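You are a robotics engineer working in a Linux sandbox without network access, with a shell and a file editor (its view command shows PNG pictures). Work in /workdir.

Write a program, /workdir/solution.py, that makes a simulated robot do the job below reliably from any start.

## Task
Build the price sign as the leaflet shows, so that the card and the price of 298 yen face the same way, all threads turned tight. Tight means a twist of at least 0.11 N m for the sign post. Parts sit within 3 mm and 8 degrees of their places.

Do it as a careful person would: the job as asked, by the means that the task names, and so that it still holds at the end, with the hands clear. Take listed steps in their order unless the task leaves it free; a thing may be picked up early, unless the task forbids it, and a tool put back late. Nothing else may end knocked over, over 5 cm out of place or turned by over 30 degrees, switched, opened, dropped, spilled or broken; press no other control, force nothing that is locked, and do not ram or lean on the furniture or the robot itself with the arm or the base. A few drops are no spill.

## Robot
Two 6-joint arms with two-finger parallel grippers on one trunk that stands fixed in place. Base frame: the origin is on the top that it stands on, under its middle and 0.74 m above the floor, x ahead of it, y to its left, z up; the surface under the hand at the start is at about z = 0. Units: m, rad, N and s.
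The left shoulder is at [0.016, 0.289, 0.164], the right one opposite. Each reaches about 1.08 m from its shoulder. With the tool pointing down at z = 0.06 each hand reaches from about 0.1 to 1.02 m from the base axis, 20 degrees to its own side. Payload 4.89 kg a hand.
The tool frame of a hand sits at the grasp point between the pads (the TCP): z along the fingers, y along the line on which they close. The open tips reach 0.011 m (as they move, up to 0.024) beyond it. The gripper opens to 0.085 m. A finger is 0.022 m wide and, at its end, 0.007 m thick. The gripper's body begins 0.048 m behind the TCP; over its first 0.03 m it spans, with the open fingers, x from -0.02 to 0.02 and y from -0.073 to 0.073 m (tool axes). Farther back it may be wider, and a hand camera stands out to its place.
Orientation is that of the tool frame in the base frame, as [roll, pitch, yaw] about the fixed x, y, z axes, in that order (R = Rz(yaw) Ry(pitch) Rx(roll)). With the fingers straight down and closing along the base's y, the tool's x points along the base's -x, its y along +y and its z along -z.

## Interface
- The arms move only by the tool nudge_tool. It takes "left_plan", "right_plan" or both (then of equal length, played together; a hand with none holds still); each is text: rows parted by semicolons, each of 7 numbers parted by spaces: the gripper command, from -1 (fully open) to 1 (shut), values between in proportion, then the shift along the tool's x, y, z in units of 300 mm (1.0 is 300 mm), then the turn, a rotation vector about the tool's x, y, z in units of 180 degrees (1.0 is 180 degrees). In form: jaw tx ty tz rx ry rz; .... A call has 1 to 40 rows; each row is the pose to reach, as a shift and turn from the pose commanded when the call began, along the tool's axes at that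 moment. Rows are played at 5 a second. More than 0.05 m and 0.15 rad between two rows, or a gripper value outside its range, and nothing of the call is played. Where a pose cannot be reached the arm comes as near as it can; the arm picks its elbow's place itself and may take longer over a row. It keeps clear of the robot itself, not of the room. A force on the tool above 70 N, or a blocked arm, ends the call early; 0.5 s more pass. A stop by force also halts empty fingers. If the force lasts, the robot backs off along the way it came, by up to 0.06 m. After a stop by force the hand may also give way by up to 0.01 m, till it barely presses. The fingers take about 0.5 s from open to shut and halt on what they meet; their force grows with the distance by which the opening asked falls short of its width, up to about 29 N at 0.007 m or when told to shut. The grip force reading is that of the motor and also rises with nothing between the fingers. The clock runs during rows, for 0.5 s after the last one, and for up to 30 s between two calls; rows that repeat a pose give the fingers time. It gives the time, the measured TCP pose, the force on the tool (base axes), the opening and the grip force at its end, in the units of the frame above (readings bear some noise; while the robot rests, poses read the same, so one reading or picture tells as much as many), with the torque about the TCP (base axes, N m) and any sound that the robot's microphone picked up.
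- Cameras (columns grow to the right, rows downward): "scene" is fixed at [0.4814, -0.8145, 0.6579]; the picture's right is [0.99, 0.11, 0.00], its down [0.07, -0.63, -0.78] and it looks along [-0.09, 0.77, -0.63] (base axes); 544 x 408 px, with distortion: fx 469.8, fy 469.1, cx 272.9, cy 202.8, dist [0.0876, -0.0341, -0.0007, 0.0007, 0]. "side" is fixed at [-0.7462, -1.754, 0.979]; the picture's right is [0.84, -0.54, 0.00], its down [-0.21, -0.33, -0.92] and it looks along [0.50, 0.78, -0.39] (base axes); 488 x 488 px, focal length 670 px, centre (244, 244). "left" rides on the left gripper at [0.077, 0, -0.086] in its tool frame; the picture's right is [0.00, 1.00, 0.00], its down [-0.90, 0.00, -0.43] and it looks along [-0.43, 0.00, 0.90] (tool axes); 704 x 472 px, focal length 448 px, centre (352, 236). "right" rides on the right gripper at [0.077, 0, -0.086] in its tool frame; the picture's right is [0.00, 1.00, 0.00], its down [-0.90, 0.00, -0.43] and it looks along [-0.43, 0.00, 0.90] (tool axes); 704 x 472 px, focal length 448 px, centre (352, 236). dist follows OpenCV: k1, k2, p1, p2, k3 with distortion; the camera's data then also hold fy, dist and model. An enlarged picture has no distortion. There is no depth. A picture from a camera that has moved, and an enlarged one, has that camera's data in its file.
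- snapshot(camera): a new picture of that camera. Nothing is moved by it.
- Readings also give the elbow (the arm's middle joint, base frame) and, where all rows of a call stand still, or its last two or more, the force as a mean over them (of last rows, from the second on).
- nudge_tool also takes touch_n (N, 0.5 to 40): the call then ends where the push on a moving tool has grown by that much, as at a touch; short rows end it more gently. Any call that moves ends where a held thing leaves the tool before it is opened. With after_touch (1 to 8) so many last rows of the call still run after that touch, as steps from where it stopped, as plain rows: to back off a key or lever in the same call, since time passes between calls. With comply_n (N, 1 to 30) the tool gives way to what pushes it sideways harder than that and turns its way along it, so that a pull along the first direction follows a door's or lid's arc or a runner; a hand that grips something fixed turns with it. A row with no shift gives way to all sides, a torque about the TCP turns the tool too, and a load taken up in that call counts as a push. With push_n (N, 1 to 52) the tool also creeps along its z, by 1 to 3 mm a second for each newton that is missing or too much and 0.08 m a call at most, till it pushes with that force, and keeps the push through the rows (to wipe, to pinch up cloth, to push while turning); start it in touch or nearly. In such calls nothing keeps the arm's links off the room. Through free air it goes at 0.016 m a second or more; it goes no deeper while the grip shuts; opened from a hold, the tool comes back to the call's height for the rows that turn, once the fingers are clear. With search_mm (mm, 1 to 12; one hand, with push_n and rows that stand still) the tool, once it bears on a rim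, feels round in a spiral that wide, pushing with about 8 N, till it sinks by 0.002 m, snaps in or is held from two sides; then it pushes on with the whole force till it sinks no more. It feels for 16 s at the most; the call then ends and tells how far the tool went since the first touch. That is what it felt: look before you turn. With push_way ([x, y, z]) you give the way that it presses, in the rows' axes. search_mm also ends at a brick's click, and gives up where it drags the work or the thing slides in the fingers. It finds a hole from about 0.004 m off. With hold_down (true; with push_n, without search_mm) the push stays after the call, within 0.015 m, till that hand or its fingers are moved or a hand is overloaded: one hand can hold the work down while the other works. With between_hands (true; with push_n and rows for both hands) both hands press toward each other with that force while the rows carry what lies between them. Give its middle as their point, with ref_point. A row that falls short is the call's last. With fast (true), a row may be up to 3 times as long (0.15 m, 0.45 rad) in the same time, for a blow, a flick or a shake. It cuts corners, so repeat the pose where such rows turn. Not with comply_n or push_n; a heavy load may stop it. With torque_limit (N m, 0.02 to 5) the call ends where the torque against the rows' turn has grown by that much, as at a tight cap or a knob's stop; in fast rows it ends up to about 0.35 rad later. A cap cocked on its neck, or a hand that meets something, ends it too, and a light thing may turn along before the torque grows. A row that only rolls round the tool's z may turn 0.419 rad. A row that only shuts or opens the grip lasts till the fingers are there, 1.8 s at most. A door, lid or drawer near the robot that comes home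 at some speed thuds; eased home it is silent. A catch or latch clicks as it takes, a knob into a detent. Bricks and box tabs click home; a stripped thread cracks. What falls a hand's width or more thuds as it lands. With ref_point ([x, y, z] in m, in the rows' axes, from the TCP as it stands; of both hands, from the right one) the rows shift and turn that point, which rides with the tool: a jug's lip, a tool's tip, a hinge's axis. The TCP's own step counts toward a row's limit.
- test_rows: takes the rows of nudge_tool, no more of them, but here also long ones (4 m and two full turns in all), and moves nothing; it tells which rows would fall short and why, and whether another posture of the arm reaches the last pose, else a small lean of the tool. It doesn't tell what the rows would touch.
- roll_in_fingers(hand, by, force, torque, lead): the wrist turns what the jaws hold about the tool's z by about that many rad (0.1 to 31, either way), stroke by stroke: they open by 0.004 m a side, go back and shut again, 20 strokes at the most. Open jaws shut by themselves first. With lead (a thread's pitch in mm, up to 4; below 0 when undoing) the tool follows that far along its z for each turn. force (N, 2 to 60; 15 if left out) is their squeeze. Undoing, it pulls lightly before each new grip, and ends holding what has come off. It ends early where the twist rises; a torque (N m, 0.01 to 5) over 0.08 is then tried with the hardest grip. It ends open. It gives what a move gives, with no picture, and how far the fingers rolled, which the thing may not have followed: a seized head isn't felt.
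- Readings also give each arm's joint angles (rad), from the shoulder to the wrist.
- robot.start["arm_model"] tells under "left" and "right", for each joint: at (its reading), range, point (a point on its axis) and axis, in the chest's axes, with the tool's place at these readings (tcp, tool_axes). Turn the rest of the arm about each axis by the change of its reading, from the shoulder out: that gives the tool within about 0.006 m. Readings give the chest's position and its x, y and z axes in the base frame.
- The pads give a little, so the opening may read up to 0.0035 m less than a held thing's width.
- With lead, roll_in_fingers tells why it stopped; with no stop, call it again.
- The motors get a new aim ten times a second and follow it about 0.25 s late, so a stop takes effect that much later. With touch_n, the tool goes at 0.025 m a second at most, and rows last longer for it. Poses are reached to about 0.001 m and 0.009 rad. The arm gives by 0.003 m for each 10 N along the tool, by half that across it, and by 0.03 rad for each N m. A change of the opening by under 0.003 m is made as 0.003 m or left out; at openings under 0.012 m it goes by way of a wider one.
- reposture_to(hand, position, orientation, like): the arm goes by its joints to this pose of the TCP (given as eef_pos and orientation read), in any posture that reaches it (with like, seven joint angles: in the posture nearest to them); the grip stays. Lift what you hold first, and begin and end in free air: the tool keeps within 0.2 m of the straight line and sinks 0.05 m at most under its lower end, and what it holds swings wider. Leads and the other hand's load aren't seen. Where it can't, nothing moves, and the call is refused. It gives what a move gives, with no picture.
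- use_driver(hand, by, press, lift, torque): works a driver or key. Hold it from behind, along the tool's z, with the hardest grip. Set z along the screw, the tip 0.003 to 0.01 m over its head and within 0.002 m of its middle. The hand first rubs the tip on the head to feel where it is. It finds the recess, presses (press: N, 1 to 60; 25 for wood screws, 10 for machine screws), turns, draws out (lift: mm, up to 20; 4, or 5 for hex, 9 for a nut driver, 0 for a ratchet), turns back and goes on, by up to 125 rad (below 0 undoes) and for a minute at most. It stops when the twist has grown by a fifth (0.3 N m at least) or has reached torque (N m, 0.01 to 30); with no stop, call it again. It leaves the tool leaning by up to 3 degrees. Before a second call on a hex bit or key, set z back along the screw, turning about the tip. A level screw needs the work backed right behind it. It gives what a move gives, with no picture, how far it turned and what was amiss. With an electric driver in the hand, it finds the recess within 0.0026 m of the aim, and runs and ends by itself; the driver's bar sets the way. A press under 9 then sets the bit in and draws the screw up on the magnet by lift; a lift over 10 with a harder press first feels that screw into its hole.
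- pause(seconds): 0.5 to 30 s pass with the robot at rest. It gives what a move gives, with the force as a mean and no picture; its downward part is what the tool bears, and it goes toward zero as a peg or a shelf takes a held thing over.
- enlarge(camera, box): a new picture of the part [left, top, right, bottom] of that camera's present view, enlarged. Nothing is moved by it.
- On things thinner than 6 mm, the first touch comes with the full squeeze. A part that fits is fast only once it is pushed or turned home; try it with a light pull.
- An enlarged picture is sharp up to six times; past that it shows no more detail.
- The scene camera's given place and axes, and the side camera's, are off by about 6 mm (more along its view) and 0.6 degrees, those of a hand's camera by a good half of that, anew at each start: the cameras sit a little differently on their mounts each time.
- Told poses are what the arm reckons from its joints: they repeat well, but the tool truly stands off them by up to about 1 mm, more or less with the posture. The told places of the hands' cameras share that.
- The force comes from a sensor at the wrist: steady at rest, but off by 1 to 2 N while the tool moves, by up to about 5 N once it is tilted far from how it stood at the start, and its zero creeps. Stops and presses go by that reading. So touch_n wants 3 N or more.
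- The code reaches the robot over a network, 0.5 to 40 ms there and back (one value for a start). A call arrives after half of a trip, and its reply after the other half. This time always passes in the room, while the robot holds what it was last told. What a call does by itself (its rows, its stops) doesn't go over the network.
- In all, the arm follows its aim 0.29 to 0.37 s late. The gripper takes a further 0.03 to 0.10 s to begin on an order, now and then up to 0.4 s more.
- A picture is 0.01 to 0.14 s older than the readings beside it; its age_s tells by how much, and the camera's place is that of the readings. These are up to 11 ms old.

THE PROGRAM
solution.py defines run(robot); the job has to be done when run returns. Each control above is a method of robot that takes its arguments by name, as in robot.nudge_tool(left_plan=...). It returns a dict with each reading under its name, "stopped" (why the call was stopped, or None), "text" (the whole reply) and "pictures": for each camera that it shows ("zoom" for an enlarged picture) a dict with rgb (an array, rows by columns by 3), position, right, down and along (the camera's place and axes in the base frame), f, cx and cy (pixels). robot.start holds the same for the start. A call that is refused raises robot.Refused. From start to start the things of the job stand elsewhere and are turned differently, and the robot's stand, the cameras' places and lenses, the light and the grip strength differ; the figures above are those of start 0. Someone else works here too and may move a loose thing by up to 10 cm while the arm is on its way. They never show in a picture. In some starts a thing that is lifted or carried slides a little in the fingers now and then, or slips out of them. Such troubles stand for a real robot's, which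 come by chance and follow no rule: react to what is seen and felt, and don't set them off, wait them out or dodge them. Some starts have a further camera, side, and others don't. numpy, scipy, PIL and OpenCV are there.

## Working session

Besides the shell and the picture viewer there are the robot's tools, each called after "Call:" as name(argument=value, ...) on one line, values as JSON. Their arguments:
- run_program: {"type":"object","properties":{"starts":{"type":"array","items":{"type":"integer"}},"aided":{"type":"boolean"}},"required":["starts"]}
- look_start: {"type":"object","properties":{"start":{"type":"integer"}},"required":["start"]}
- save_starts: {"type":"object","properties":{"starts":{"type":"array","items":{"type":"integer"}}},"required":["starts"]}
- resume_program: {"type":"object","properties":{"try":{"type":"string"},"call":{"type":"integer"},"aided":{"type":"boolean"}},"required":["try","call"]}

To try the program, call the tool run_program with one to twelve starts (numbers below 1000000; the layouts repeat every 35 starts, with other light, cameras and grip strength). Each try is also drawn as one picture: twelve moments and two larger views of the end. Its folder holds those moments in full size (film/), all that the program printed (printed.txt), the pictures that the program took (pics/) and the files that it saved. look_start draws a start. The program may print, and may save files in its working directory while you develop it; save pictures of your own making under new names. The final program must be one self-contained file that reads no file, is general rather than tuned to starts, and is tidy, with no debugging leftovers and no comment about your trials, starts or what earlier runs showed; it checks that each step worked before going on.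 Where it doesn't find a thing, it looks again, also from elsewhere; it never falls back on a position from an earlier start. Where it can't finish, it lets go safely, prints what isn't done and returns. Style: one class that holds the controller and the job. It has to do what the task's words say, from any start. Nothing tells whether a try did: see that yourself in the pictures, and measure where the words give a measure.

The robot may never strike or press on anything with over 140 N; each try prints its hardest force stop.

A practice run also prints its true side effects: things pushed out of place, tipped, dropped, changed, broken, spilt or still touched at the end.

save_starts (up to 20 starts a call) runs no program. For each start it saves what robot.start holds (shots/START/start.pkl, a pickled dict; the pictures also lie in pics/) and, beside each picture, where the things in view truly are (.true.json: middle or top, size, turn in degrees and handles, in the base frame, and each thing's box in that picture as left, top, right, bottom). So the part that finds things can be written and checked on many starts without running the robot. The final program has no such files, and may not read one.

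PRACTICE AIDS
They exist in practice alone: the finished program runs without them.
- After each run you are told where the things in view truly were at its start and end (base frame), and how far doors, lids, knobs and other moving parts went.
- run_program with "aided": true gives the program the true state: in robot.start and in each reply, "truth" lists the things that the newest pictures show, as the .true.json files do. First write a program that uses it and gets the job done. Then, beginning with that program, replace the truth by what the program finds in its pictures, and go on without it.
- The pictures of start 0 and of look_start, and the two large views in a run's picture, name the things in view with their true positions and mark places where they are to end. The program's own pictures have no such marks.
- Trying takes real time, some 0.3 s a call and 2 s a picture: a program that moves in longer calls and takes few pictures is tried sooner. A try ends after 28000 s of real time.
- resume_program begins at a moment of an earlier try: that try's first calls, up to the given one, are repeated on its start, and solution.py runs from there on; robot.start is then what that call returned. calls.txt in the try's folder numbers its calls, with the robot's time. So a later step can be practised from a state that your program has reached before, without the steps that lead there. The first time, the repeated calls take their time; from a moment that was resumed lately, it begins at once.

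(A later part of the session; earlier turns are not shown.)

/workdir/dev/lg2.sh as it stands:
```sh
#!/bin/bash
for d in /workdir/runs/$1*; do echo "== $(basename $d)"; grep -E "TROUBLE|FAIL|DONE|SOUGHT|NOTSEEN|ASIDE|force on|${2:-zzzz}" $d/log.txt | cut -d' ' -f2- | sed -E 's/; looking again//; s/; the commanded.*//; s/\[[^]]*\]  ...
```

```bash
cd /workdir/dev; cat p4_find.py
```

```text
    # ------------------------------------------------------------------ finding things

    def shows(self, view, tint):
        """For each pixel of the picture, whether it has this colour."""
        if not view.masks:
            colours = cv2.GaussianBlur(view.rgb, (0, 0), 0.7) / self.greys[view.hand]
            sparse = colours[::4, ::4]
            greys = sparse[(sparse.min(2) > 0.5) & (np.ptp(sparse, axis=2) < 0.08)]
            colours /= np.median(greys) if len(greys) else 1.0
            measures = np.dstack([self.tint(colours, "red"), self.tint(colours, "yellow"), colours.mean(2)])
            view.masks = {name: cv2.inRange(measures, *limits) for name, limits in COLOURS.items()}
        return view.masks[tint].astype(np.float32) / 255

    def colour_map(self, views, tint, xs, ys, height, things):
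        """For each cell of a level grid, the share of the pictures in which it has this colour."""
        grid = np.stack([*np.meshgrid(xs, ys), np.full((len(ys), len(xs)), height)], -1)
        coarse, votes, voters = grid[2::4, 2::4], 0.01, 0.1
        for view in views:
            seen = self.in_sight(view, coarse.reshape(-1, 3), things).reshape(coarse.shape[:2])
            seen = cv2.resize(seen.astype(np.float32), grid.shape[1::-1]) > 0.99
            pixels = self.project(view, grid).clip(-9, 999).astype(np.float32)
            votes = votes + seen * cv2.remap(self.shows(view, tint), pixels, None, cv2.INTER_LINEAR)
            voters = voters + seen
        return (votes / voters).astype(np.float32)

    def candidates(self, views, kind, cue, rest, area, things):
        """Poses in the area at which a patch of colour has the shape of this piece of the thing, with their scores."""
        tint, _, first = cue
        middle = moved(rest, first).mean(0)
        pieces = [moved(rest, corners) - middle for name, is_body, corners in looks(kind, rest) if name == tint and is_body or corners is first]
        pieces = [corners for corners in pieces if corners[:, 2].min() < 0.005]
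        xs, ys = (np.arange(low, high, CELL) for low, high in zip(*area))
        colour = self.colour_map(views, tint, xs, ys, middle[2], things)
        radius = np.hypot(*np.vstack(pieces)[:, :2].T).max()
        size, count = int(radius / CELL) + 6, 1 if kind in ROUND_KINDS and stands(rest) else 12 + int(radius / 0.002)
        best, yaws = np.full(colour.shape, -1.0), np.zeros(colour.shape)
        for yaw in np.linspace(-np.pi, 0, count, endpoint=False):
            inside = np.zeros((2 * size + 1,) * 2, np.float32)
            for corners in pieces:
                cells = moved(turn(z=yaw), corners)[:, :2] / CELL + size
                cv2.fillConvexPoly(inside, cv2.convexHull(np.round(cells * 16).astype(np.int32)), 1.0, shift=4)
            around = cv2.dilate(inside, np.ones((9, 9))) - cv2.dilate(inside, np.ones((3, 3)))
            score = cv2.filter2D(colour, -1, inside / inside.sum() - 1.3 * around / around.sum(), borderType=0)
            yaws[score > best], best = yaw, np.maximum(best, score)
        peaks = np.argwhere((best >= cv2.dilate(best, np.ones((11, 11)))) & (best > max(0.12, best.max() / 3)))
        for row, column in sorted(peaks, key=lambda cell: -best[tuple(cell)]):
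            centre = np.array([[xs[column], ys[row], middle[2]]])
            if all(self.distance_to(thing, centre)[0] > 0.003 for thing in things):
                yield flat(*centre[0, :2], 0, yaws[row, column]) @ shift(*-middle[:2]) @ rest, best[row, column]

    def search(self, views, kind, rest, area, but, most):
        """The fits of those things of this kind in the area that are not known yet, the surest first."""
        known, found = [thing for thing in self.things if but is None or but not in (thing, thing.holder)], []
        cues = looks(kind, rest)[:2 if kind == "tube" else 1]
        for pose, score in chain(*(islice(self.candidates(views, kind, cue, rest, area, known), most) for cue in cues)):
            shown = [view for view in views if self.in_sight(view, moved(pose, cues[0][2]), []).any()]
            fit = self.locate_on_table(shown, kind, pose, 0.008, 0.006 if kind in ROUND_KINDS else 0.012, but)
            fit.score, outline = score, moved(fit.pose, self.corners(kind))
            base = np.array([[*outline.mean(0)[:2], outline[:, 2].min() + 0.003]])
            is_free = not stands(rest) or all(self.distance_to(thing, base)[0] > 0 for thing in known)
            if fit.count > 20 and is_free and all(apart(fit.pose, other.pose) > 0.015 for other in found):
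                found.append(fit)
        return sorted(found, key=lambda fit: -fit.share - fit.score / 2)

    # ------------------------------------------------------------------ looking about

    def vantages(self, hand, points, facing, before=(), but=None):
        """Rated poses of the tool from which the hand sees the points, unlike the views before; the best first."""
        options, middle = [], points.mean(0)
        for lean, azimuth, distance in product((0.1, 0.45, 0.75, 1.0), ROUND, (0.32, 0.42, 0.52)):
            ray = moved(turn(z=azimuth) @ turn(y=lean), UP)
            eye = middle + distance * ray
            tool = flat(*eye, azimuth + np.pi) @ turn(y=0.3 - lean) @ DOWN @ shift(*-CAMERA[:3, 3])
            if self.body_gap(hand, tool, FULL_OPENING) < 0.015:
                continue
            arm = self.arm_shape(hand, tool)
            spheres = np.vstack([self.hand_shape(tool, FULL_OPENING), arm.far, arm.middle])
            if (spheres[:, 2] - spheres[:, 3]).min() > self.headroom and self.room_gap(spheres) > 0.04:
                view = self.view_from(hand, tool, self.aim[OTHER[hand]], FULL_OPENING)
                rating = 3 * self.in_sight(view, points, [thing for thing in self.things if thing is not but]).mean() + min(ray @ facing, 0.75) - distance
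                rating -= 0.1 * apart(tool, self.aim[hand]) + 0.6 * any(np.linalg.norm(self.camera(view)[:3, 3] - eye) < 0.12 for view in before)
                options.append(Record(rating=rating, hand=hand, tool=tool))
        return sorted(options, key=lambda option: -option.rating)

    def go_and_look(self, points, facing=UP, before=(), but=None):
        """Brings the better placed of the empty hands to where it sees the points, and tells which."""
        options = []
        for hand, bearing in product([hand for hand in HANDS if not self.held[hand]], PARKS[:2]):
            with self.supposing():
                self.suppose_parked(hand, bearing)
                options += [(option.rating + 0.1 * (hand == self.busy) + 0.1 * bearing, hand, bearing, option.tool)
                            for option in self.vantages(hand, points, facing, before, but)[:4]]
        for _, hand, bearing, tool in sorted(options, key=lambda option: -option[0]):
            self.set_opening(hand, FULL_OPENING)
            with self.supposing():
                self.suppose_parked(hand, bearing)
                if not self.way_to(hand, tool):
                    continue
            self.make_way(hand, bearing)
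            self.travel(hand, tool)
            return hand
        raise Trouble("no hand gets a view of the place")

    def more_views(self, views, near):
        """Adds views of the table, one at a time: of the places least seen so far, from that point outward."""
        spots = np.array([(x, y, 0.015) for x in np.arange(-0.13, 0.6, 0.03) for y in np.arange(-0.62, 0.6, 0.03)])
        bases = np.array([ARM_BASE, ARM_BASE * MIRROR["left"], (0, 0, 0)])
        free = np.linalg.norm((spots[:, None] - bases)[..., :2], axis=2).min(1) > 0.095
        spots = spots[np.all([free] + [self.distance_to(thing, spots) > 0.01 for thing in self.things], 0)]
        cost = np.linalg.norm((spots - near)[:, :2], axis=1)
        for _ in range(10):
            seen = sum(self.in_sight(view, spots, self.things) * 1.0 for view in views)
            spot = spots[np.argmin(cost + 0.35 * seen)]
            patch = np.linalg.norm(spots - spot, axis=1) < 0.07
            cost[patch] += 0.2
            views.append(self.picture(self.go_and_look(spots[patch], UP, views)))
            yield

    def add(self, kind, pose, holder=None, entry=0.0):
        """Notes a thing; a part that comes on a holder has its home there."""
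        seat = holder and inverse(holder.pose) @ pose
        home = holder and Record(holder=holder, seat=seat, entry=entry)
        self.things.append(Record(kind=kind, name=kind, pose=pose, holder=holder, seat=seat, home=home, grip=None, pinch=None))
        return self.things[-1]

    def place(self, thing, pose):
        """Notes where a thing is now, and with it what it holds."""
        thing.pose = pose
        for part in self.things:
            if part.holder is thing:
                part.pose = pose @ part.seat
        if thing.holder:
            thing.seat = inverse(thing.holder.pose) @ pose
            if thing.home and thing.home.holder is thing.holder and stands(pose):
                thing.home.seat = thing.seat

    def look_down(self, hand):
        """Pictures of the hand's half of the table from above; they also tell how its camera sits."""
        views, fingers, side = [], [], MIRROR[hand][1]
        for x, y, yaw in SURVEY:
            self.travel(hand, flat(x, y * side, 0.52, yaw * side) @ turn(y=CAMERA_TILT) @ DOWN @ shift(*-CAMERA[:3, 3]))
            views.append(self.picture(hand))
            fingers += [self.picture(hand, window) for window in FINGER_WINDOWS if len(views) < 3]
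        if not self.calibrate(hand, views + fingers):
            raise Trouble(f"the {hand} camera does not show its fingers as it should")
        self.park(hand)
        return views

    def on_pegs(self, views):
        """The fits of those posts on the peg block that are not known yet, the surest first."""
        seats = [self.the("peg block").pose @ shift(x, 0, 0.012) for x in PEGS]
        fits = [self.locate_on_table(views, "post", seat, 0.002, 0.004) for seat in seats
                if all(apart(seat, thing.pose) > 0.02 for thing in self.things if thing.kind == "post")]
        return sorted((fit for fit in fits if fit.count > 20), key=lambda fit: -fit.share)

    def survey(self):
        """Finds everything on the table and reads the tiles and the card."""
        for hand in HANDS:
            self.go(hand, self.at_height(self.aim[hand], 0.4))
        self.park("left")
        views, found = self.look_down("right") + self.look_down("left"), {}
        for kind, count in STOCK.items():
            for _ in range(count):
                for _ in chain([None], self.more_views(views, np.array([0.3, 0, 0]))):
                    area = FAR_SIDE if kind == "leaflet" else TABLE
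                    fits = self.on_pegs(views) if kind == "post" else self.search(views, kind, np.eye(4), area, None, 40)
                    if fits and fits[0].share > (0.4 if kind == "leaflet" else SURE):
                        break
                else:
                    raise Trouble(f"a {kind} is nowhere to be seen")
                found[kind] = self.add(kind, fits[0].pose, found["peg block"] if kind == "post" else None, 0.014)
        self.sign, self.headroom = found["foot"], 0.12
        tiles = [self.add("tile", found["tile rack"].pose @ shift(x, 0, 0.006), found["tile rack"], 0.014) for x in RACK_SLOTS]
        self.read(tiles)
        self.read([self.add("card", found["card rack"].pose @ shift(z=0.006), found["card rack"], 0.014)])
        for tile, index in zip(tiles, linear_sum_assignment([-self.likeness(tile.print) for tile in tiles])[1]):
            tile.name = f"tile {MARKS[index]}"

    def read(self, parts):
        """Looks at flat parts that stand in a row, or at one that lies, till it is known which way each faces."""
        unread, before = list(parts), []
        for _ in range(6):
            points = np.vstack([moved(part.pose, PRINTS[part.kind][::4, ::4].reshape(-1, 3)) for part in unread])
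            before.append(self.close_up(self.go_and_look(points, -unread[0].pose[:3, 1], before), points))
            unread = [part for part in unread if not self.read_face(before[-1], part)]
            if not unread:
                return
        raise Trouble(f"the print on the {parts[0].kind} cannot be read")

    def read_face(self, view, part):
        """Notes the print on the face that the picture shows and turns the part's pose to match; tells whether that settles it."""
        fit = self.locate([view], part.kind, part.pose, (0.002, 0.001, 0.0005, 0.01, 0.005, 0.01), 0.003, part)
        face = moved(fit.pose, PRINTS[part.kind])
        if (self.in_sight(view, face.reshape(-1, 3), self.standing_near(part.pose, part)).mean() < 0.85
                or moved(inverse(part.pose), self.camera(view)[:3, 3])[1] > 0):
            return False
        green = self.colours(view, self.project(view, face))[..., 1]
        part.print = np.clip(3 - 4 * green / np.percentile(green, 85), 0, 1)
        if part.print.mean() < 0.04:
            self.place(part, part.pose @ turn(z=np.pi))
            return not part.holder
        if part.kind == "tile" and part.print[:12].mean() < 0.04 and self.likeness(part.print).max() < 0.5:
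            self.place(part, part.pose @ shift(z=0.056) @ turn(y=np.pi))
            return True
        return part.kind == "card" or self.likeness(part.print).max() > 0.7

    @staticmethod
    def likeness(face):
        """How well the print on a tile's face agrees with each of the marks."""
        sample = cv2.resize(face[2:30, 4:21].astype(np.float32), GLYPHS.shape[:0:-1], interpolation=cv2.INTER_AREA)
        return np.nan_to_num(np.corrcoef(sample.ravel(), GLYPHS.reshape(len(MARKS), -1))[0, 1:])

    def confirm(self, views, holder):
        """Tells whether the pictures show the holder and its load about where they were, and notes just where."""
        fit = self.locate_with_load(views, holder, (0.002, 0.002, 0, 0, 0, 0.02), 0.005)
        if fit.share > 0.5 and fit.worst > 0.3 and fit.doubt[:2].max() < 0.001:
            self.place(holder, fit.pose)
            return True
        return False

    def track(self, views, holder):
        """Tells whether the pictures show the holder, where it was or at a new place."""
        last = holder.pose
        if self.confirm(views, holder):
            return True
        for fit in self.search(views, holder.kind, np.eye(4), (last[:2, 3] - 0.28, last[:2, 3] + 0.28), holder, 14)[:3]:
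            self.place(holder, fit.pose @ turn(z=np.pi * (fit.pose[:3, 0] @ last[:3, 0] < 0)))
            if self.confirm(views, holder):
                return True
        self.place(holder, last)
        return False

    def seek_holder(self, holder, views):
        for _ in chain([None], self.more_views(views, holder.pose[:3, 3].copy())):
            if views and self.track(views, holder):
                return
        raise Trouble(f"the {holder.name} is nowhere to be seen")

    def is_supported(self, thing, pose):
        """Whether the thing would rest on something at this pose, without cutting into it."""
        points = moved(pose, np.vstack([piece for *_, piece in LOOKS_LYING[thing.kind]]))
        gap = min(points[:, 2].min(), *(self.distance_to(other, points).min() for other in self.things if other is not thing))
        return abs(gap) < 0.003

    def sightings(self, views, thing, places, radius):
        """Fits of a lost part: at these places, or near where it was, standing or fallen over; each with its holder."""
        for place in places:
            for rise in np.arange(0, place.entry + 0.004, 0.008):
                fit = self.locate_seated(views, thing, shift(z=rise) @ self.pose_of(place))
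                fit.holder, fit.rating = place.holder, fit.share + 0.05 - rise
                yield fit
        area = np.clip(thing.pose[:2, 3] + [[-radius], [radius]], *TABLE)
        rests = [np.eye(4)] * (thing.kind != "card") + [turn(z=yaw) @ rest for rest in FALLEN.get(thing.kind, ()) for yaw in (0, np.pi)]
        for rest, level in product(rests, (0, 0.011, 0.02)):
            for level_fit in self.search(views, thing.kind, shift(z=level) @ rest, area, thing, 4 if stands(rest) else 2):
                fits = [level_fit]
                if not stands(rest) and len(views) > 1:
                    fits.append(self.locate_on_table(views, thing.kind, level_fit.pose, 0.005, 0.008, thing, 0.005))
                for fit in fits:
                    fit.holder, fit.rating = None, fit.share - 0.06 * (fit is not level_fit) + min(level_fit.score - 0.3, 0)
                    if self.is_supported(thing, fit.pose):
                        yield fit

    def seek(self, thing, places=()):
        """Finds a part that is not where it was thought to be, and makes sure of it from a second side."""
        views, checked = [], []
        places = [place for place in places if apart(self.pose_of(place), thing.pose) < 0.25]
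        for holder in [place.holder for place in places]:
            self.seek_holder(holder, views)
        explorer = self.more_views(views, thing.pose[:3, 3].copy())
        for _ in range(12):
            fits = [fit for fit in self.sightings(views, thing, places, 0.15 + 0.04 * len(views)) if fit.count > 25] if views else []
            fit = max(fits, key=lambda fit: fit.rating, default=None)
            if fit and fit.rating > 0.35:
                points = moved(fit.pose, self.corners(thing.kind))
                witnesses = sum(self.in_sight(view, points, self.standing_near(fit.pose, thing)).mean() > 0.5 for view in views)
                if fit.rating > (SURE if witnesses > 1 else 0.75) and (witnesses > 1 or stands(fit.pose)):
                    thing.holder = fit.holder
                    return self.place(thing, fit.pose)
                if sum(np.linalg.norm(points.mean(0) - spot) < 0.04 for spot in checked) < 2:
                    checked.append(points.mean(0))
                    views.append(self.picture(self.go_and_look(points + 0.003 * UP, UP, views, thing)))
                    continue
            next(explorer, None)
        raise Trouble(f"the {thing.name} is nowhere to be seen")
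```

```bash
cd /workdir/dev; cat p5_job.py
```

```text
    # ------------------------------------------------------------------ taking

    def look_at_part(self, hand, part):
        """Measures anew where the part stands; tells whether it is about where it was thought to be."""
        views, holder = [self.picture(hand)], part.holder
        if holder:
            fit = self.locate_on_table(views, holder.kind, holder.pose, 0.002, 0.004, holder)
            if fit.count > 40 and fit.share < 0.25:
                return False
            if fit.count > 40 and fit.share > 0.7:
                self.place(holder, fit.pose)
        if holder and part.kind in LEANING:
            fit = self.locate_seated(views, part, part.pose)
        else:
            fit = self.locate_on_table(views, part.kind, part.pose, 0.002, 0.005, part)
        is_seen = fit.share > (SURE if stands(part.pose) else 0.4)
        if is_seen:
            self.place(part, fit.pose)
        return is_seen

    def find_again(self, part, places):
        """Seeks a part that is lost; a tile may face any way now."""
        self.seek(part, places + [part.home] * bool(part.home))
        if part.kind == "tile":
            self.read([part])

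    def approach(self, part, target):
        """Brings a hand just over the part and looks at it on the way; begins anew if it is not there any more."""
        for _ in range(5):
            way = not stands(part.pose) and self.choose_grasp(part, target, 1, 8, 0) or self.choose_grasp(part, target, 2, 16, -0.02)
            if way is None:
                raise Trouble(f"no hand gets at the {part.name}")
            hand = way.hand
            self.misses.append(way.tool)
            self.make_way(hand, way.park)
            self.set_opening(hand, way.pinch.opening)
            self.travel(hand, self.stand_off(way.tool))
            if self.look_at_part(hand, part):
                grasp = part.pose @ inverse(way.grip)
                self.follow(hand, self.through([self.aim[hand], self.stand_off(grasp), shift(z=0.03) @ grasp], 0.03))
                if self.look_at_part(hand, part):
                    return way
                self.go(hand, self.stand_off(grasp))
            self.find_again(part, [])
        raise Trouble(f"the {part.name} is never where it was seen")

    def take(self, part, target):
        """Lifts the part; tells with which hand, and whether that grip can mount it."""
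        way = self.approach(part, target)
        hand, grasp = way.hand, part.pose @ inverse(way.grip)
        self.play(hand, self.line(self.aim[hand], grasp, 0.005) + [grasp], touch_n=8)
        if self.tool(hand)[2, 3] > grasp[2, 3] + 0.0025:
            raise Trouble(f"the fingers met something on their way to the {part.name}")
        self.move_fingers(hand, 0)
        self.held[hand], part.holder, part.pinch = part, None, way.pinch
        part.grip = self.squared(inverse(self.tool(hand)) @ part.pose, part)
        self.check_hold(hand)
        self.go(hand, shift(z=0.03) @ grasp, 0.012)
        self.check_hold(hand)
        self.misses.clear()
        return hand, way.direct

    @staticmethod
    def squared(grip, part):
        """The grip as the pads make it: the part midway between them and flush with them."""
        frame = grip @ part.pinch.frame
        side = np.array([0, 1.0 if part.kind in ROUND_KINDS and part.pinch.frame[2, 2] > 0.5 else np.sign(frame[1, 1]), 0])
        axis = unit(frame[:3, 2] * [1, 0, 1])
        square = shift(frame[0, 3], 0, frame[2, 3])
        square[:3, :3] = np.c_[np.cross(side, axis), side, axis]
        return square @ inverse(part.pinch.frame)

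    def has_hold(self, hand):
        return abs(self.opening(hand) - self.held[hand].pinch.width) < 0.003 + 0.02 * self.held[hand].pinch.width

    def check_hold(self, hand):
        if not self.has_hold(hand):
            raise Trouble(f"the {self.held[hand].name} is not between the fingers")

    def find_load(self, view, hand):
        """The best fit of a held part that may have slid down or swung between the pads, with the grip that it shows."""
        part, tool, is_own = self.held[hand], self.tool(hand), view.hand == hand
        frame, fits = part.pinch.frame, []
        may_swing = part.kind in (*RAILS, "post") or not is_own or not part.pinch.mounts
        freedom = 0.0002 if is_own and part.pinch.mounts else 0.003, 0.0004, 0.004, 0.004, 0.04 if may_swing else 0.002, 0.003
        guesses = [(drop, 0) for drop in np.arange(-0.005, 0.04, 0.005)] + [(0, 0.15 * k) for k in (-3, -2, -1, 1, 2, 3) if may_swing]
        for drop, swing in guesses:
            guess = shift(z=-drop) @ tool @ part.grip @ frame @ turn(y=swing) @ inverse(frame)
            fit = self.locate([view], part.kind, guess, freedom, 0.009 if swing else 0.0035, part, frame)
            fit.grip, fit.rating = self.squared(inverse(tool) @ fit.pose, part), fit.share - 2 * abs(drop) - 0.1 * abs(swing)
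            fits.append(fit)
        return max(fits, key=lambda fit: fit.rating * (fit.count > 12))

    def look_at_load(self, view, hand):
        """Notes a slide or swing of the held part that its hand's own camera shows; tells whether that camera can tell."""
        part = self.held[hand]
        self.check_hold(hand)
        if part.kind == "card":
            return False
        fit, coarse = self.find_load(view, hand), 2 if part.kind in RAILS else 1
        change = inverse(part.grip) @ fit.grip
        if fit.share > SURE and (abs(change[2, 3]) > 0.0025 * coarse or np.linalg.norm(rotation_vector(change)) > 0.04 * coarse):
            part.grip, part.pose = fit.grip, fit.pose
        return fit.share > 0.65 and part.kind not in RAILS and part.pinch.mounts and abs(part.grip[2, 2]) > 0.85

    def second_look(self, hand, place, final):
        """Measures the held part from the side with the other hand's camera, against what it is to go on."""
        part, other = self.held[hand], OTHER[hand]
        outline = self.corners(part.kind)
        points = np.vstack([moved(part.pose, outline[outline[:, 2] < 0.02] * 1.05),
                            moved(shift(z=place.entry + 0.001) @ final, outline[outline[:, 2] == 0])])
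        options = [option for side in (1, -1) for option in self.vantages(other, points, side * self.aim[hand][:3, 1])]
        self.set_opening(other, FULL_OPENING)
        poses = next(filter(None, (self.way_to(other, option.tool) for option in sorted(options, key=lambda option: -option.rating)[:6])), None)
        if poses is None:
            return
        parked = self.aim[other]
        self.follow(other, poses)
        view = self.picture(other)
        fit = self.locate_with_load([view], place.holder, (0.002, 0.002, 0.001, 0, 0, 0.005), 0.004)
        if fit.share > 0.4:
            view.tool = place.holder.pose @ inverse(fit.pose) @ view.tool
        fit = self.find_load(view, hand)
        if fit.share > 0.5:
            part.grip, part.pose = fit.grip, fit.pose
        self.travel(other, parked)

    # ------------------------------------------------------------------ putting in place

    def lookout(self, hand, goal, entry):
        """The tool's pose for a look at the goal: over it, or beside it if the held part would hide it."""
        part = self.held[hand]
        over = shift(z=entry + 0.05) @ goal @ inverse(part.grip)
        if part.kind not in RAILS:
            return over
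        ahead = unit(over[:3, 0] * [1, 1, 0])
        return max((shift(*0.04 * ahead + side * over[:3, 1] + 0.01 * UP) @ over for side in (0.09, -0.09)),
                   key=lambda tool: min(self.travel_gaps(hand, tool)[:2]))

    def find_holder(self, hand, holder, views):
        """Looks for a holder that does not show as it should: from either side with the same hand, then with the other."""
        start = self.aim[hand]
        for side in (0.08, -0.08):
            if poses := self.way_to(hand, shift(*side * start[:3, 1] + 0.06 * UP) @ start):
                self.follow(hand, poses)
                views.append(self.picture(hand))
            if self.track(views, holder):
                return
        self.seek_holder(holder, views)
        self.make_way(hand, PARKS[0])

    def hover(self, hand, place, from_the_side):
        """Brings the held part over its place, wherever that is now, and measures both; gives the part's goal."""
        part, holder, is_found = self.held[hand], place.holder, False
        for _ in range(4):
            angle, gap = self.placing(hand, part, part, holder.pose @ place.seat, TURNS[part.kind])
            if gap < -0.004:
                raise Trouble(f"the {part.name} sits too far askew in the fingers")
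            seat, grip = place.seat @ turn(z=angle), part.grip
            self.travel(hand, self.lookout(hand, holder.pose @ seat, place.entry))
            view = self.picture(hand)
            is_plain = self.look_at_load(view, hand)
            if not self.confirm([view], holder) and not is_found:
                self.find_holder(hand, holder, [view])
                is_found = True
                continue
            goal = holder.pose @ seat
            if part.kind == "flag":
                goal = self.on_card(view, goal)
            if from_the_side or not is_plain:
                self.go(hand, shift(z=place.entry + 0.04) @ goal @ inverse(part.grip) if part.kind in RAILS else self.aim[hand], 0.02)
                self.second_look(hand, place, goal)
            if np.linalg.norm(rotation_vector(inverse(grip) @ part.grip)) < 0.06:
                return goal
        raise Trouble(f"the {part.name} does not get over its place")

    def on_card(self, view, goal):
        """The flag's goal moved onto the card's top edge, as the card leans in its slot."""
        card = self.the("card")
        fit = self.locate_seated([view], card, card.pose)
        edge = moved(inverse(goal) @ fit.pose @ turn(x=fit.lean), [0, 0, 0.09])
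        return goal @ shift(y=edge[1] * (fit.share > 0.5))

    def height_over(self, hand, goal):
        return (self.tool(hand) @ self.held[hand].grip)[2, 3] - goal[2, 3]

    def lower(self, hand, goal, force):
        """Lowers the held part, slowly where it may meet something, till it bears; tells how far above the goal."""
        way, drops = self.height_over(hand, goal) + 0.007, [0.0]
        while drops[-1] < way:
            drops.append(drops[-1] + (0.005 if 0.008 < drops[-1] < way - 0.02 else 0.002))
        self.play(hand, [shift(z=-min(drop, way)) @ self.aim[hand] for drop in drops[1:] + [way]], touch_n=force)
        self.check_hold(hand)
        return self.height_over(hand, goal)

    def feel_in(self, hand):
        """Pushes the held part down on the rim that it bears on and feels round for the opening."""
        self.play(hand, [self.aim[hand]] * 3, push_n=8, search_mm=4, push_way=(-UP @ self.aim[hand][:3, :3]).tolist())
        self.aim[hand] = self.tool(hand)
        self.check_hold(hand)

    def insert(self, hand, goal, entry):
        """Feels the held part into its seat; tells whether it bears there."""
        part = self.held[hand]
        least, most = BEARING.get(part.kind, (-0.005, 0.005))
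        mouth = shift(z=entry + 0.006) @ goal @ inverse(part.grip)
        self.go(hand, shift(z=0.025) @ mouth, 0.02)
        if not self.play(hand, self.line(self.aim[hand], mouth, 0.005), touch_n=5):
            self.play(hand, [shift(*(mouth - self.tool(hand))[:3, 3]) @ self.aim[hand]] * 2)
            self.lower(hand, goal, 5)
        if self.height_over(hand, goal) > max(most, entry - 0.005):
            self.feel_in(hand)
        if self.height_over(hand, goal) > (most if part.kind == "post" else 0.002):
            self.lower(hand, goal, 10)
        if self.height_over(hand, goal) > most and part.kind not in RAILS:
            self.look_at_load(self.picture(hand), hand)
        height = self.height_over(hand, goal)
        if not least < height < most:
            self.go(hand, shift(z=entry + 0.03 - height) @ self.aim[hand], 0.01)
        return least < height < most

    def put(self, hand, place):
        """Carries the held part to a place and puts it in by sight and touch; gives its pose there."""
        for attempt in range(3):
            goal = self.hover(hand, place, attempt > 0)
            if self.insert(hand, goal, place.entry):
                return goal
        raise Trouble(f"the {self.held[hand].name} does not go into its place")

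    def let_go(self, hand, pose, holder=None):
        """Opens the fingers and draws back from the part, which stays at this pose."""
        part, self.held[hand] = self.held[hand], None
        part.holder = holder
        self.place(part, pose)
        self.move_fingers(hand, min(part.pinch.width + 0.014, part.pinch.opening))
        self.draw_back(hand)

    def set_aside(self, hand, target):
        """Stands the held part in a slot or on the table, to take it anew."""
        part = self.held[hand]
        was_fallen = not stands(part.pose)
        self.look_at_load(self.picture(hand), hand)
        place = self.stopover(hand, target, 1) or self.stopover(hand, None, 1)
        if place is None:
            raise Trouble(f"there is no room to set the {part.name} down")
        if place.holder:
            part.home = place
            self.let_go(hand, self.put(hand, place), place.holder)
            return self.read([part]) if was_fallen else None
        self.travel(hand, shift(z=0.05) @ place.seat @ inverse(part.grip))
        self.look_at_load(self.picture(hand), hand)
        self.go(hand, shift(z=0.01) @ place.seat @ inverse(part.grip), 0.02)
        self.lower(hand, place.seat, 4)
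        self.let_go(hand, place.seat)

    # ------------------------------------------------------------------ screwing a post on

    def run_down(self, hand):
        """Rolls the post's rod between the fingers till its thread is snug."""
        for _ in range(4):
            reply = self.robot.roll_in_fingers(hand=hand, by=12.0, force=20, torque=0.09, lead=1.25)
            self.reading = reply
            self.aim[hand] = self.tool(hand)
            self.set_opening(hand, self.opening(hand))
            if reply["stopped"]:
                return
        raise Trouble("the post's thread does not take")

    def sleeve_grip(self, post):
        """The hand, its park for the other arm and its pose on the post's thick sleeve that leave most room to turn."""
        def rating(option):
            hand, bearing, tool = option
            poses = [self.about(post, -angle) @ tool @ shift(z=-back) for angle in (0, 0.3, 0.6) for back in (0, 0.03, 0.07)]
            gap = min(self.work_gap(hand, pose, 0.045, self.park_pose(OTHER[hand], bearing), post) for pose in poses)
            return min(gap, 0.012) + 0.002 * (hand == self.busy) + 0.001 * bearing - 0.003 * np.abs(rotation_vector(inverse(tool) @ self.aim[hand])[2])
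        centre = shift(*post.pose[:3, 3] + 0.026 * UP)
        tools = [centre @ turn(z=yaw) @ turn(y=-0.66) @ DOWN @ shift(0.004, 0, -PINCH_DEPTH) for yaw in np.arange(24) * np.pi / 12]
        return max(product(HANDS, PARKS[:2], tools), key=rating)

    @staticmethod
    def about(post, angle):
        return shift(*post.pose[:3, 3]) @ turn(z=angle) @ shift(*-post.pose[:3, 3])

    def twist(self, hand, post):
        """The torque that the post puts on the hand, about the post's axis."""
        lever = self.tool(hand)[:3, 3] - post.pose[:3, 3]
        return self.reading[hand + "_torque"][2] + np.cross(lever, self.force(hand))[2]

    def mean_twist(self, hand, post, count):
        twists = [self.twist(hand, post)]
        for _ in range(count - 1):
            self.reading = self.robot.pause(seconds=0.5)
            twists.append(self.twist(hand, post))
        return np.mean(twists)

    def tighten(self, post):
        """Turns the post by its sleeve, which gives the fingers more hold than the rod, to the firm end of its thread."""
        for stroke in range(4):
            hand, bearing, tool = self.sleeve_grip(post)
            self.make_way(hand, bearing)
            self.set_opening(hand, 0.045)
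            self.travel(hand, tool @ shift(z=-0.07))
            self.go(hand, tool @ shift(z=-0.03), 0.02)
            if self.play(hand, self.line(self.aim[hand], tool, 0.005) + [tool], touch_n=8):
                raise Trouble("the fingers met something on their way to the post's sleeve")
            zero, twists = self.mean_twist(hand, post, 6), [0.0]
            self.move_fingers(hand, 0)
            for angle in np.linspace(0.033, 0.6, 18):
                self.play(hand, [self.about(post, -angle) @ tool] * 3)
                twists.append(self.mean_twist(hand, post, 2) - zero)
                if min(twists[-2:]) > FIRM:
                    break
            self.move_fingers(hand, 0.045)
            self.go(hand, self.aim[hand] @ shift(z=-0.07), 0.02)
            if min(twists[-2:]) > FIRM or stroke and np.mean(twists[-6:]) > TIGHT:
                return
        raise Trouble("the post does not get tight")

    # ------------------------------------------------------------------ the job

    def is_home(self, part, place):
        off = inverse(place.seat) @ part.seat if part.holder is place.holder else shift(1)
        return np.abs(off[:3, 3]).max() < 0.003 and off[2, 2] > np.cos(0.1) and (part.kind not in LEANING or off[0, 0] > 0)

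    def check_seat(self, hand, part):
        """Looks whether the part that was let go still sits where it was put."""
        fit = self.locate_seated([self.picture(hand)], part, part.pose)
        if fit.share < 0.4 or np.abs((fit.pose - part.pose)[:3, 3]).max() > 0.003:
            raise Trouble(f"the {part.name} did not stay in its place")

    def straighten(self, hand, tool):
        """The card has play in its slot: pinches the flag at the tool's pose, over the slot, till the card stands upright."""
        card = self.the("card")
        for _ in range(3):
            fit = self.locate_seated([self.picture(hand)], card, card.pose)
            if fit.share < 0.5 or abs(fit.lean) < 0.02:
                return
            self.set_opening(hand, 0.03)
            self.go(hand, tool @ shift(z=-0.05))
            self.go(hand, tool, 0.01)
            for opening in (0, 0.008, 0.026):
                self.move_fingers(hand, opening)
            self.go(hand, tool @ shift(z=-0.06), 0.02)

    def try_mounting(self, part, target):
        for _ in range(6):
            hand, direct = self.take(part, target)
            if direct:
                break
            self.set_aside(hand, target)
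        else:
            raise Trouble(f"no grip on the {part.name} suits its place")
        goal = self.put(hand, target)
        if part.kind == "post":
            self.run_down(hand)
        if part.kind == "flag":
            lean = shift(*(self.pose_of(target) - goal)[:3, 3])
            goal = lean @ goal
            self.go(hand, lean @ self.aim[hand], 0.002)
        tool = self.aim[hand]
        self.let_go(hand, goal, self.sign)
        self.check_seat(hand, part)
        if part.kind == "flag":
            self.straighten(hand, tool)

    def free_hands(self, target):
        """After a mishap: puts down what is still held and draws the hands back."""
        for hand in HANDS:
            part = self.held[hand]
            if part:
                self.play(hand, [self.aim[hand]] * 3)
                if self.has_hold(hand):
                    return self.set_aside(hand, target)
                self.held[hand], part.pose = None, self.at_height(part.pose, 0)
                self.move_fingers(hand, part.pinch.opening)
            if self.aim[hand][2, 3] < 0.25:
                self.draw_back(hand)

    def mount(self, name, x, height, entry):
        """One step of the leaflet, tried anew after each mishap."""
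        seat = shift(x, 0, height)
        target = Record(holder=self.sign, seat=seat, entry=entry)
        loose = [thing for thing in self.things if thing.name == name and thing.holder is not self.sign]
        part = min(loose, key=lambda thing: apart(thing.pose, self.sign.pose @ seat))
        for attempt in range(7):
            try:
                if attempt:
                    self.free_hands(target)
                    self.find_again(part, [target])
                if not self.is_home(part, target):
                    self.try_mounting(part, target)
                break
            except Trouble as trouble:
                print(f"{trouble}; looking again")
        else:
            raise Trouble(f"the {name} could not be mounted")
        if name == "post":
            self.tighten(part)

    def build(self):
        self.survey()
        for step in STEPS:
            self.mount(*step)
        for hand in HANDS:
            self.park(hand)
```

```bash
cd /workdir/dev; cat x_log.py x_drop.py mk.sh off.py sub.py
```

```text
import pickle, traceback, time
NAMES = {'sign foot': 'foot', 'sign post': 'post', 'black price rail': 'black rail', 'red card rail': 'red rail', 'two tile': 'tile 2', 'nine tile': 'tile 9', 'eight tile': 'tile 8', 'five tile': 'tile 5',
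         'yen tile': 'tile yen', 'spacer tube': 'tube', 'red end cap': 'cap', 'croquette card': 'card', 'orange offer flag': 'flag', 'peg block': 'peg block', 'tile rack': 'tile rack', 'card rack': 'card rack', 'price sign leaflet': 'leaflet'}
def true_thing(t):
    name = NAMES.get(t['name'])
    if name is None: return None
    pose = flat(*t['centre'][:2], t['foot_top_z'][0], np.radians(t['yaw']))
    if name == 'leaflet': pose = pose @ shift(y=-0.0965)
    return Record(name=name, kind='tile' if name.startswith('tile ') and name != 'tile rack' else name, pose=pose, seat=None, holder=None, grip=None, tilt=t['tilt'], centre=np.array(t['centre']))
def mm(v): return '[' + ' '.join('%.1f' % (a * 1000) for a in np.ravel(v)) + ']'
class Spy:
    def __init__(s, robot): s.r = robot; s.start = robot.start; s.truth = []; s.n = 0
    def __getattr__(s, name):
        def call(**k):
            out = getattr(s.r, name)(**k); s.n += 1
            if name in ('snapshot', 'enlarge'): s.truth = out.get('truth') or []
            s.last = out
            return out
        return call
class Logged(SignBuilder):
    def __init__(self, robot):
        super().__init__(Spy(robot)); self.n = 0; self.logf = open('log.txt', 'w'); self.tag = 'survey'
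    def log(self, *a): print('%.0f c%d v%d' % (self.reading['clock'], self.robot.n, self.n - 1), *a, file=self.logf, flush=True)
    def true(self, kind, pose): return min([t for t in map(true_thing, self.robot.truth) if t and t.kind == kind], key=lambda t: np.linalg.norm((t.pose - pose)[:3, 3]), default=None)
    def err(self, kind, pose):
        t = self.true(kind, pose)
        return '' if t is None else 'true-est %s tilt %s' % (mm(pose[:3, :3].T @ (t.centre - moved(pose, [0, 0, self.corners(kind)[:, 2].max() / 2]))), t.tilt)
    def picture(self, hand, window=None):
        v = super().picture(hand, window); name = 'v%03d_%s' % (self.n, self.tag.replace(' ', '')); self.n += 1
        cv2.imwrite(name + '.png', v.rgb[:, :, ::-1].astype(np.uint8))
        strip = lambda t: {k: (vars(x) if k == 'pinch' and x else getattr(x, 'name', 1) if isinstance(x, Record) else x) for k, x in vars(t).items() if k != 'first'}
        pickle.dump(dict(hand=hand, tool=v.tool, f=v.f, cx=v.centre[0] + .5, cy=v.centre[1] + .5, opening=self.opening(hand), other_opening=self.opening(OTHER[hand]), aims={h: self.tool(h) for h in HANDS},
            things=[strip(t) for t in self.things], held=self.held[self.busy] and strip(self.held[self.busy]), busy=self.busy, truth=self.robot.truth, mounts=self.mounts, greys=self.greys), open(name + '.pkl', 'wb'))
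        return v
    def tagged(self, tag, f, *a):
        old, self.tag = self.tag, tag
        try: return f(*a)
        finally: self.tag = old
    def fit(self, *a, **k):
        self.last = super().fit(*a, **k); self.fits.append(self.last); return self.last
    fits = []
    def shares(self):
        s = ' '.join('%.2f/%d' % (f.share, f.count) for f in self.fits[-3:]); self.fits = []; return s
    def search(self, views, kind, *a):
        out = super().search(views, kind, *a); self.shares()
        not self.sign and (not out or out[0].share < 0.75 - 0.25 * (kind == 'leaflet')) and self.log('  search', kind, len(views), [('%.2f/%.2f' % (f.score, f.share), f.pose[:2, 3].round(3).tolist()) for f in out[:2]]); return out
    def read(self, parts):
        self.tagged('read', super().read, parts); self.log('read', self.shares(), [round(float(p.print.mean()), 2) for p in parts])
        pickle.dump([p.print for p in parts], open('print_%s.pk' % parts[0].kind, 'wb'))
    def seek(self, thing, places=()):
        self.log('SEEK', thing.name); was = thing.pose
        self.tagged(thing.name + '_seek', super().seek, thing, places); self.shares()
        self.log('SOUGHT', thing.name, was[:3, 3].round(3), '->', thing.pose[:3, 3].round(3), 'up %.2f' % thing.pose[2, 2], 'on', thing.holder and thing.holder.name, self.err(thing.kind, thing.pose))
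    def sightings(self, views, thing, *a):
        t = time.process_time(); out = list(super().sightings(views, thing, *a)); self.fits = []
        self.log('  sight', len(views), '%.0fs' % (time.process_time() - t), [('%.2f/%d' % (f.rating, f.count), f.pose[:3, 3].round(3).tolist(), round(f.pose[2, 2], 2)) for f in sorted(out, key=lambda f: -f.rating * (f.count > 25))[:1]]); return out
    def straighten(self, h, tool):
        self.tagged('straight', super().straighten, h, tool); self.log('  STRAIGHT', self.shares(), self.err('card', self.the('card').pose))
    def look_at_part(self, h, part):
        was = part.pose; self.fits = []; ok = self.tagged(part.name + '_look', super().look_at_part, h, part)
        self.log('  look', 'ok' if ok else 'NOTSEEN', self.shares(), mm((inverse(was) @ part.pose)[:2, 3]), self.err(part.kind, part.pose)); return ok
    def take(self, part, target): return self.tagged(part.name + '_first', super().take, part, target)
    def put(self, h, place): return self.tagged(self.held[h].name + '_held', super().put, h, place)
    def find_load(self, view, h):
        part = self.held[h]; f = super().find_load(view, h); c = inverse(part.grip) @ f.grip; self.fits = []
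        self.log('  load' if view.hand == h else '  side', '%.2f/%d' % (f.share, f.count), mm(c[[0, 2], 3]), '%.1fdeg' % np.degrees(rotation_vector(c)[1]), self.err(part.kind, self.tool(h) @ f.grip)); return f
    def second_look(self, h, place, final):
        n = self.n; self.tagged(self.held[h].name + '_side', super().second_look, h, place, final)
        if n == self.n: self.log('  NO SIDE VIEW')
    def feel_in(self, h):
        t = self.tool(h); super().feel_in(h); self.log('  FELT', mm((self.tool(h) - t)[:3, 3]), str(self.reading['stopped'])[29:90])
    def insert(self, h, goal, entry):
        ok = super().insert(h, goal, entry)
        if not ok: self.log('  INSERT FAILED')
        return ok
    def confirm(self, views, holder):
        was = holder.pose; ok = super().confirm(views, holder); f = self.last; self.fits = []
        self.log('  confirm', holder.name, 'ok' if ok else 'NO', '%.2f/%d w%.2f' % (f.share, f.count, f.worst), 'doubt', mm(f.doubt[:2]), mm((inverse(was) @ f.pose)[:2, 3]), self.err(holder.kind, f.pose)); return ok
    def seek_holder(self, holder, views):
        self.log('SEEKHOLDER', holder.name); self.tagged('holder', super().seek_holder, holder, views)
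    def choose_grasp(self, part, goal, stops, tries, least):
        way = super().choose_grasp(part, goal, stops, tries, least)
        way and tries > 3 and self.log('grasp', part.name, way.hand, 'tilt %.0f' % np.degrees(np.arccos(-way.grip[2, 2].clip(-1, 1))), 'w%.0f lean %.0f' % (way.pinch.width * 1000, np.degrees(np.arccos(-way.tool[2, 2].clip(-1, 1)))), 'gap %.3f' % way.gap, 'direct' if way.direct else 'ASIDE'); return way
    def play(self, hand, poses, **options):
        stopped = super().play(hand, poses, **options)
        if stopped and 'as much as was asked' not in stopped and 'search_mm' not in options: self.log('  STOP', stopped[:110])
        sound = {k: v for k, v in self.reading.items() if 'sound' in k or 'heard' in k or 'mic' in k}
        if sound: self.log('  SOUND', sound)
        return stopped
    def lower(self, h, goal, force):
        left = super().lower(h, goal, force); self.log('  lowered', force, 'left %.1f' % (left * 1000), '' if self.reading['stopped'] else 'NOSTOP'); return left
    def mean_twist(self, h, post, count):
        t = super().mean_twist(h, post, count); self.tw.append(t); return t
    def tighten(self, post):
        self.tw = []
        try: super().tighten(post)
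        finally: self.log('  tight', self.busy, ' '.join('%.2f' % (t - self.tw[0]) for t in self.tw[1:]))
    def run_down(self, h):
        z = self.tool(h)[2, 3]; super().run_down(h); self.log('  rundown', mm(self.tool(h)[2, 3] - z), self.reading['stopped'][:60])
    def check_seat(self, h, part):
        self.fits = []
        try: self.tagged(part.name + '_after', super().check_seat, h, part)
        finally: f = self.last; self.log('  SEAT', part.name, self.shares(), mm((inverse(part.pose) @ f.pose)[:3, 3]), self.err(part.kind, part.pose))
    def free_hands(self, target):
        super().free_hands(target)
def run(robot):
    b = Logged(robot); show = print
    globals()['print'] = lambda *a, **k: show(*a, **k) if k else b.log('TROUBLE', *a)
    try: b.build(); b.log('DONE cpu %.0f' % time.process_time())
    except Exception:
        b.log('FAIL', traceback.format_exc().splitlines()[-1], [l.split(', in ')[-1] + l.split('line')[1].split(',')[0] for l in traceback.format_exc().splitlines() if ', in ' in l])
        robot.pause(seconds=1); b.tag = 'fail'; b.picture(b.busy)
class Dropper(Logged):
    todo = (); armed = False
    def survey(self):
        super().survey(); seed = int(self.things[1].pose[0, 3] * 1e6); self.rng = np.random.default_rng(seed)
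        self.todo = [str(self.rng.choice(x)) for x in (['post', 'post', 'black rail'], ['tile 2', 'tile 9', 'tile 8', 'tile yen'], ['tube', 'red rail', 'tube'], ['cap', 'flag', 'cap'])]; self.log('TODO', self.todo)
    def take(self, part, target):
        out = super().take(part, target)
        if part.name in self.todo: self.todo.remove(part.name); self.armed = True
        return out
    def travel(self, hand, goal):
        if not (self.armed and self.held[hand]): return super().travel(hand, goal)
        self.armed = False; poses = self.way_to(hand, goal); k = int(self.rng.integers(3, min(13, len(poses)))); part = self.held[hand]
        self.play(hand, poses[:k]); self.move_fingers(hand, part.pinch.width + 0.02)
        raise Trouble('DROPPED %s from %.2f' % (part.name, part.pose[2, 3]))
Logged = Dropper
#!/bin/bash
cd /workdir/dev; cat p1_head.py p1_parts.py p1_looks.py p2_init.py p2_arm.py p3_plan.py p4_see.py p4_find.py p5_job.py "$@" > ${OUT:-../solution.py}; python3 -c "import ast;ast.parse(open('${OUT:-../solution.py}').read())"
"""Offline harness: rebuilds views from saved pictures."""
import sys,pickle,glob,time; sys.path[:0]=['/workdir/dev']
from lib import *
from mont import montage
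np.set_printoptions(precision=2,suppress=True,linewidth=220)
RUNS=sorted(glob.glob('/workdir/runs/013_*'))+[d for d in sorted(glob.glob('/workdir/runs/016_*')) if not d.endswith('start1')]
class Off(SignBuilder):
    def __init__(s,d,cal=True):
        s.d=d; s.mounts=dict.fromkeys(HANDS,CAMERA); s.greys=dict.fromkeys(HANDS,np.full(3,140.)); s.things=[]; s.held=dict.fromkeys(HANDS); s.sign=None
        s.files=[f for f in sorted(glob.glob(d+'/v*.pkl')) if 'hand' in pickle.load(open(f,'rb'))]
        if cal:
            import os
            if cal!='new' and os.path.exists(d+'/cal.pk'): s.mounts,s.greys=pickle.load(open(d+'/cal.pk','rb')); return
            vs=[s.load(f) for f in s.files if 'survey' in f or 'fing' in f]
            s.cal={h:s.calibrate(h,[v for v in vs if v.hand==h]) for h in HANDS}
            pickle.dump((s.mounts,s.greys),open(d+'/cal.pk','wb'))
    def tool(s,h): return s.p['tool'] if h==s.p['hand'] else s.p['aims'][h]
    def opening(s,h): return s.p['opening'] if h==s.p['hand'] else s.p.get('other_opening',0.085)
    def load(s,f):
        s.p=p=pickle.load(open(f,'rb')); p['rgb']=cv2.imread(f[:-4]+'.png')[:,:,::-1]
        h=p['hand']; v=s.view_from(h,p['tool'],p['aims'][OTHER[h]],p['opening']); v.rgb=p['rgb'].astype(np.float32); v.f=p['f']; v.centre=np.array([p['cx'],p['cy']])-0.5; v.p=p; v.name=f.split('/')[-1][:-4]; v.truth=[t for t in map(true_thing,p['truth'] or []) if t]; return v
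    def views(s,pat): return [s.load(f) for f in s.files if pat in f.split('/')[-1]]
    def draw(s,v,kind,pose,things=(),im=None,col=(0,255,0),k=2):
        if im is None: im=cv2.resize(v.rgb[:,:,::-1].astype(np.uint8),None,fx=k,fy=k,interpolation=cv2.INTER_CUBIC)
        for tint,pts,ways in s.edges(v,kind,pose,list(things)):
            for u in s.project(v,moved(pose,pts)): cv2.circle(im,tuple(int(a) for a in ((u+0.5)*k-0.5)*16),16,col,-1,cv2.LINE_AA,4)
        return im
class Run(Off):
    """State as the program had it at a saved picture."""
    def __init__(s,d): super().__init__(d if '/' in d else '/workdir/runs/'+d,cal=False)
    def at(s,n):
        v=s.load([f for f in s.files if '/v%03d_'%n in f][0]); p=v.p; s.mounts,s.greys=p['mounts'],p['greys']
        s.things=[Record(**t) for t in p['things']]
        for t in s.things:
            t.pinch=Record(**t.pinch) if getattr(t,'pinch',None) else PINCHES.get(t.kind,[None])[0]
            t.holder=next((x for x in s.things if x.name==t.holder),None) if t.holder else None
        s.held=dict.fromkeys(HANDS); s.part=None
        if p['held']: s.part=s.held[p['busy']]=min([t for t in s.things if t.name==p['held']['name']],key=lambda t:np.abs(t.pose-p['held']['pose']).sum())
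        s.sign=s.things[0] if s.things else None; return v
    def get(s,name): return [t for t in s.things if t.name==name][0]
    def show(s,v,things,k=1,box=None,poses={}):
        im=None
        for t in things: im=s.draw(v,t.kind,poses.get(t.name,t.pose),[x for x in s.things if x is not t],im,k=k)
        if im is None: im=cv2.resize(v.rgb[:,:,::-1].astype(np.uint8),None,fx=k,fy=k)
        cv2.putText(im,v.name,(4,16),0,0.55,(255,0,255),1); return im
def sub(f,a,b):
    s=open(f).read(); assert s.count(a)==1,(f,a,s.count(a)); open(f,'w').write(s.replace(a,b))
def cut(f,a,b,new):
    s=open(f).read(); i=s.index(a); j=s.index(b,i+1) if b else len(s); open(f,'w').write(s[:i]+new+s[j:])
```

```bash
cd /workdir/dev; for s in 0 12 18 20 15; do N=22 W=150 ./lg2.sh 027_start$s 'sight|read ' | tail -n +1 | grep -v "sight" | head -24; done 2>&1 | cut -c1-150 | head -150
```

```text
== 027_start0
v16 read 0.74/43 1.00/43 1.00/43 [0.28, 0.41, 0.45, 0.39, 0.43]
v17 read 0.86/186 [0.27]
v19 ! DROPPED post from 0.12
v22 SOUGHT post -> [ 0.365 -0.184  0.01 ] up -0.05 te [-2.9 -0.7 1.4] tilt 93
v22 grasp post right tilt 54 w22 lean 39 gap 0.003 ASIDE
v26 grasp post left tilt 54 w22 lean 39 gap 0.024 ASIDE
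v40   look NOTSEEN 0.00/64 [0.0 0.0] te [-88.6 -41.5 0.0] tilt 0
v41 SOUGHT black rail -> [0.006 0.227 0.   ] up 1.00 te [0.3 0.1 0.0] tilt 0
v52 ! NGT  the held thing left the tool
v55 SOUGHT tile 9 -> [0.265 0.243 0.047] up -0.08 te [10.7 2.5 -7.0] tilt 0
v57 read 0.33/36 0.21/28 [0.01]
v57 ! no hand gets at the tile 9
v60 SOUGHT tile 9 -> [0.246 0.163 0.014] up 1.00 on tile rack te [2.7 -0.8 -3.0] tilt 14
== 027_start12
v16 read 1.00/43 0.98/43 1.00/47 [0.28, 0.42, 0.46, 0.39, 0.43]
v17 read 0.98/186 [0.31]
v19 ! DROPPED post from 0.12
v22 SOUGHT post -> [ 0.457 -0.145  0.013] up -0.05 te [-0.5 0.1 10.9] tilt 93
v22 grasp post left tilt 54 w22 lean 39 gap 0.016 ASIDE
v41 ! DROPPED tile 2 from 0.24
v47 SOUGHT tile 2 -> [0.313 0.324 0.044] up -0.01 te [10.2 1.0 -40.0] tilt 0
v49 read 0.68/37 0.71/32 [0.02]
v54 ! the tile 2 did not stay in its place
v56 SOUGHT tile 2 -> [0.362 0.03  0.056] up 1.00 on foot te [-0.5 -1.1 6.0] tilt 90
v62 ! the print on the tile cannot be read
v64 SOUGHT tile 2 -> [0.316 0.266 0.022] up 1.00 on tile rack te [-7.2 1.3 -10.9] tilt 15
== 027_start18
v18 read 1.00/43 0.98/41 1.00/43 [0.26, 0.42, 0.45, 0.38, 0.42]
v19 read 0.89/184 [0.26]
v29 ! DROPPED black rail from 0.19
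v30 SOUGHT black rail -> [0.247 0.136 0.   ] up 1.00 te [0.3 0.3 0.0] tilt 0
v37 ! DROPPED tile 2 from 0.25
v40 SOUGHT tile 2 -> [0.333 0.266 0.027] up -0.02 te [-9.9 0.5 -55.6] tilt 0
v41 read 0.43/60 [0.06]
v41 grasp tile 2 left tilt 90 w56 lean 4 gap -0.002 ASIDE
v43 ! the tile 2 is not between the fingers
== 027_start20
v16 read 1.00/43 1.00/43 1.00/47 [0.28, 0.42, 0.45, 0.38, 0.43]
v17 read 1.00/184 [0.24]
v19 ! DROPPED post from 0.12
v23 SOUGHT post -> [0.423 0.018 0.   ] up 1.00 te [0.1 -0.4 0.5] tilt 0
v46 ! DROPPED tile 8 from 0.25
v50 SOUGHT tile 8 -> [0.299 0.374 0.043] up -0.13 te [11.8 3.2 -50.5] tilt 0
v51 read 0.20/59 [0.25]
v51 grasp tile 8 left tilt 45 w5 lean 41 gap -0.002 ASIDE
v52   look NOTSEEN 0.38/66 [0.0 0.0] te [-6.7 -1.7 -4.8] tilt 113
v54 SOUGHT tile 8 -> [0.301 0.351 0.022] up 1.00 on tile rack te [9.5 -0.2 -17.1] tilt 113
v59 read 0.26/57 0.10/60 0.28/56 [0.08]
v59 ! no hand gets at the tile 8
v61 SOUGHT tile 8 -> [0.301 0.353 0.022] up 1.00 on tile rack te [-10.8 0.4 -17.1] tilt 113
v65 read 0.07/66 0.08/66 0.30/56 [0.08]
== 027_start15
v16 read 1.00/43 1.00/43 1.00/43 [0.28, 0.42, 0.44, 0.39, 0.42]
v17 read 0.99/186 [0.28]
v19 ! DROPPED post from 0.11
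v21 SOUGHT post -> [ 0.429 -0.117  0.012] up 1.00 on peg block te [0.6 -0.9 0.5] tilt 0
v44 ! DROPPED tile 8 from 0.25
v46 SOUGHT tile 8 -> [0.311 0.426 0.024] up -0.42 te [-0.8 -1.6 -1.6] tilt 115
v47 read 0.99/54 [0.0]
v47 grasp tile 8 left tilt 126 w36 lean 11 gap 0.011 ASIDE
v51 grasp tile 8 left tilt 54 w36 lean 36 gap 0.016 ASIDE
v57 read 1.00/45 [0.46]
v75 ! DROPPED red rail from 0.16
v76 SOUGHT red rail -> [ 0.206 -0.14   0.   ] up 1.00 te [0.1 -0.0 0.0] tilt 0
v91 ! NGT  the held thing left the tool
```

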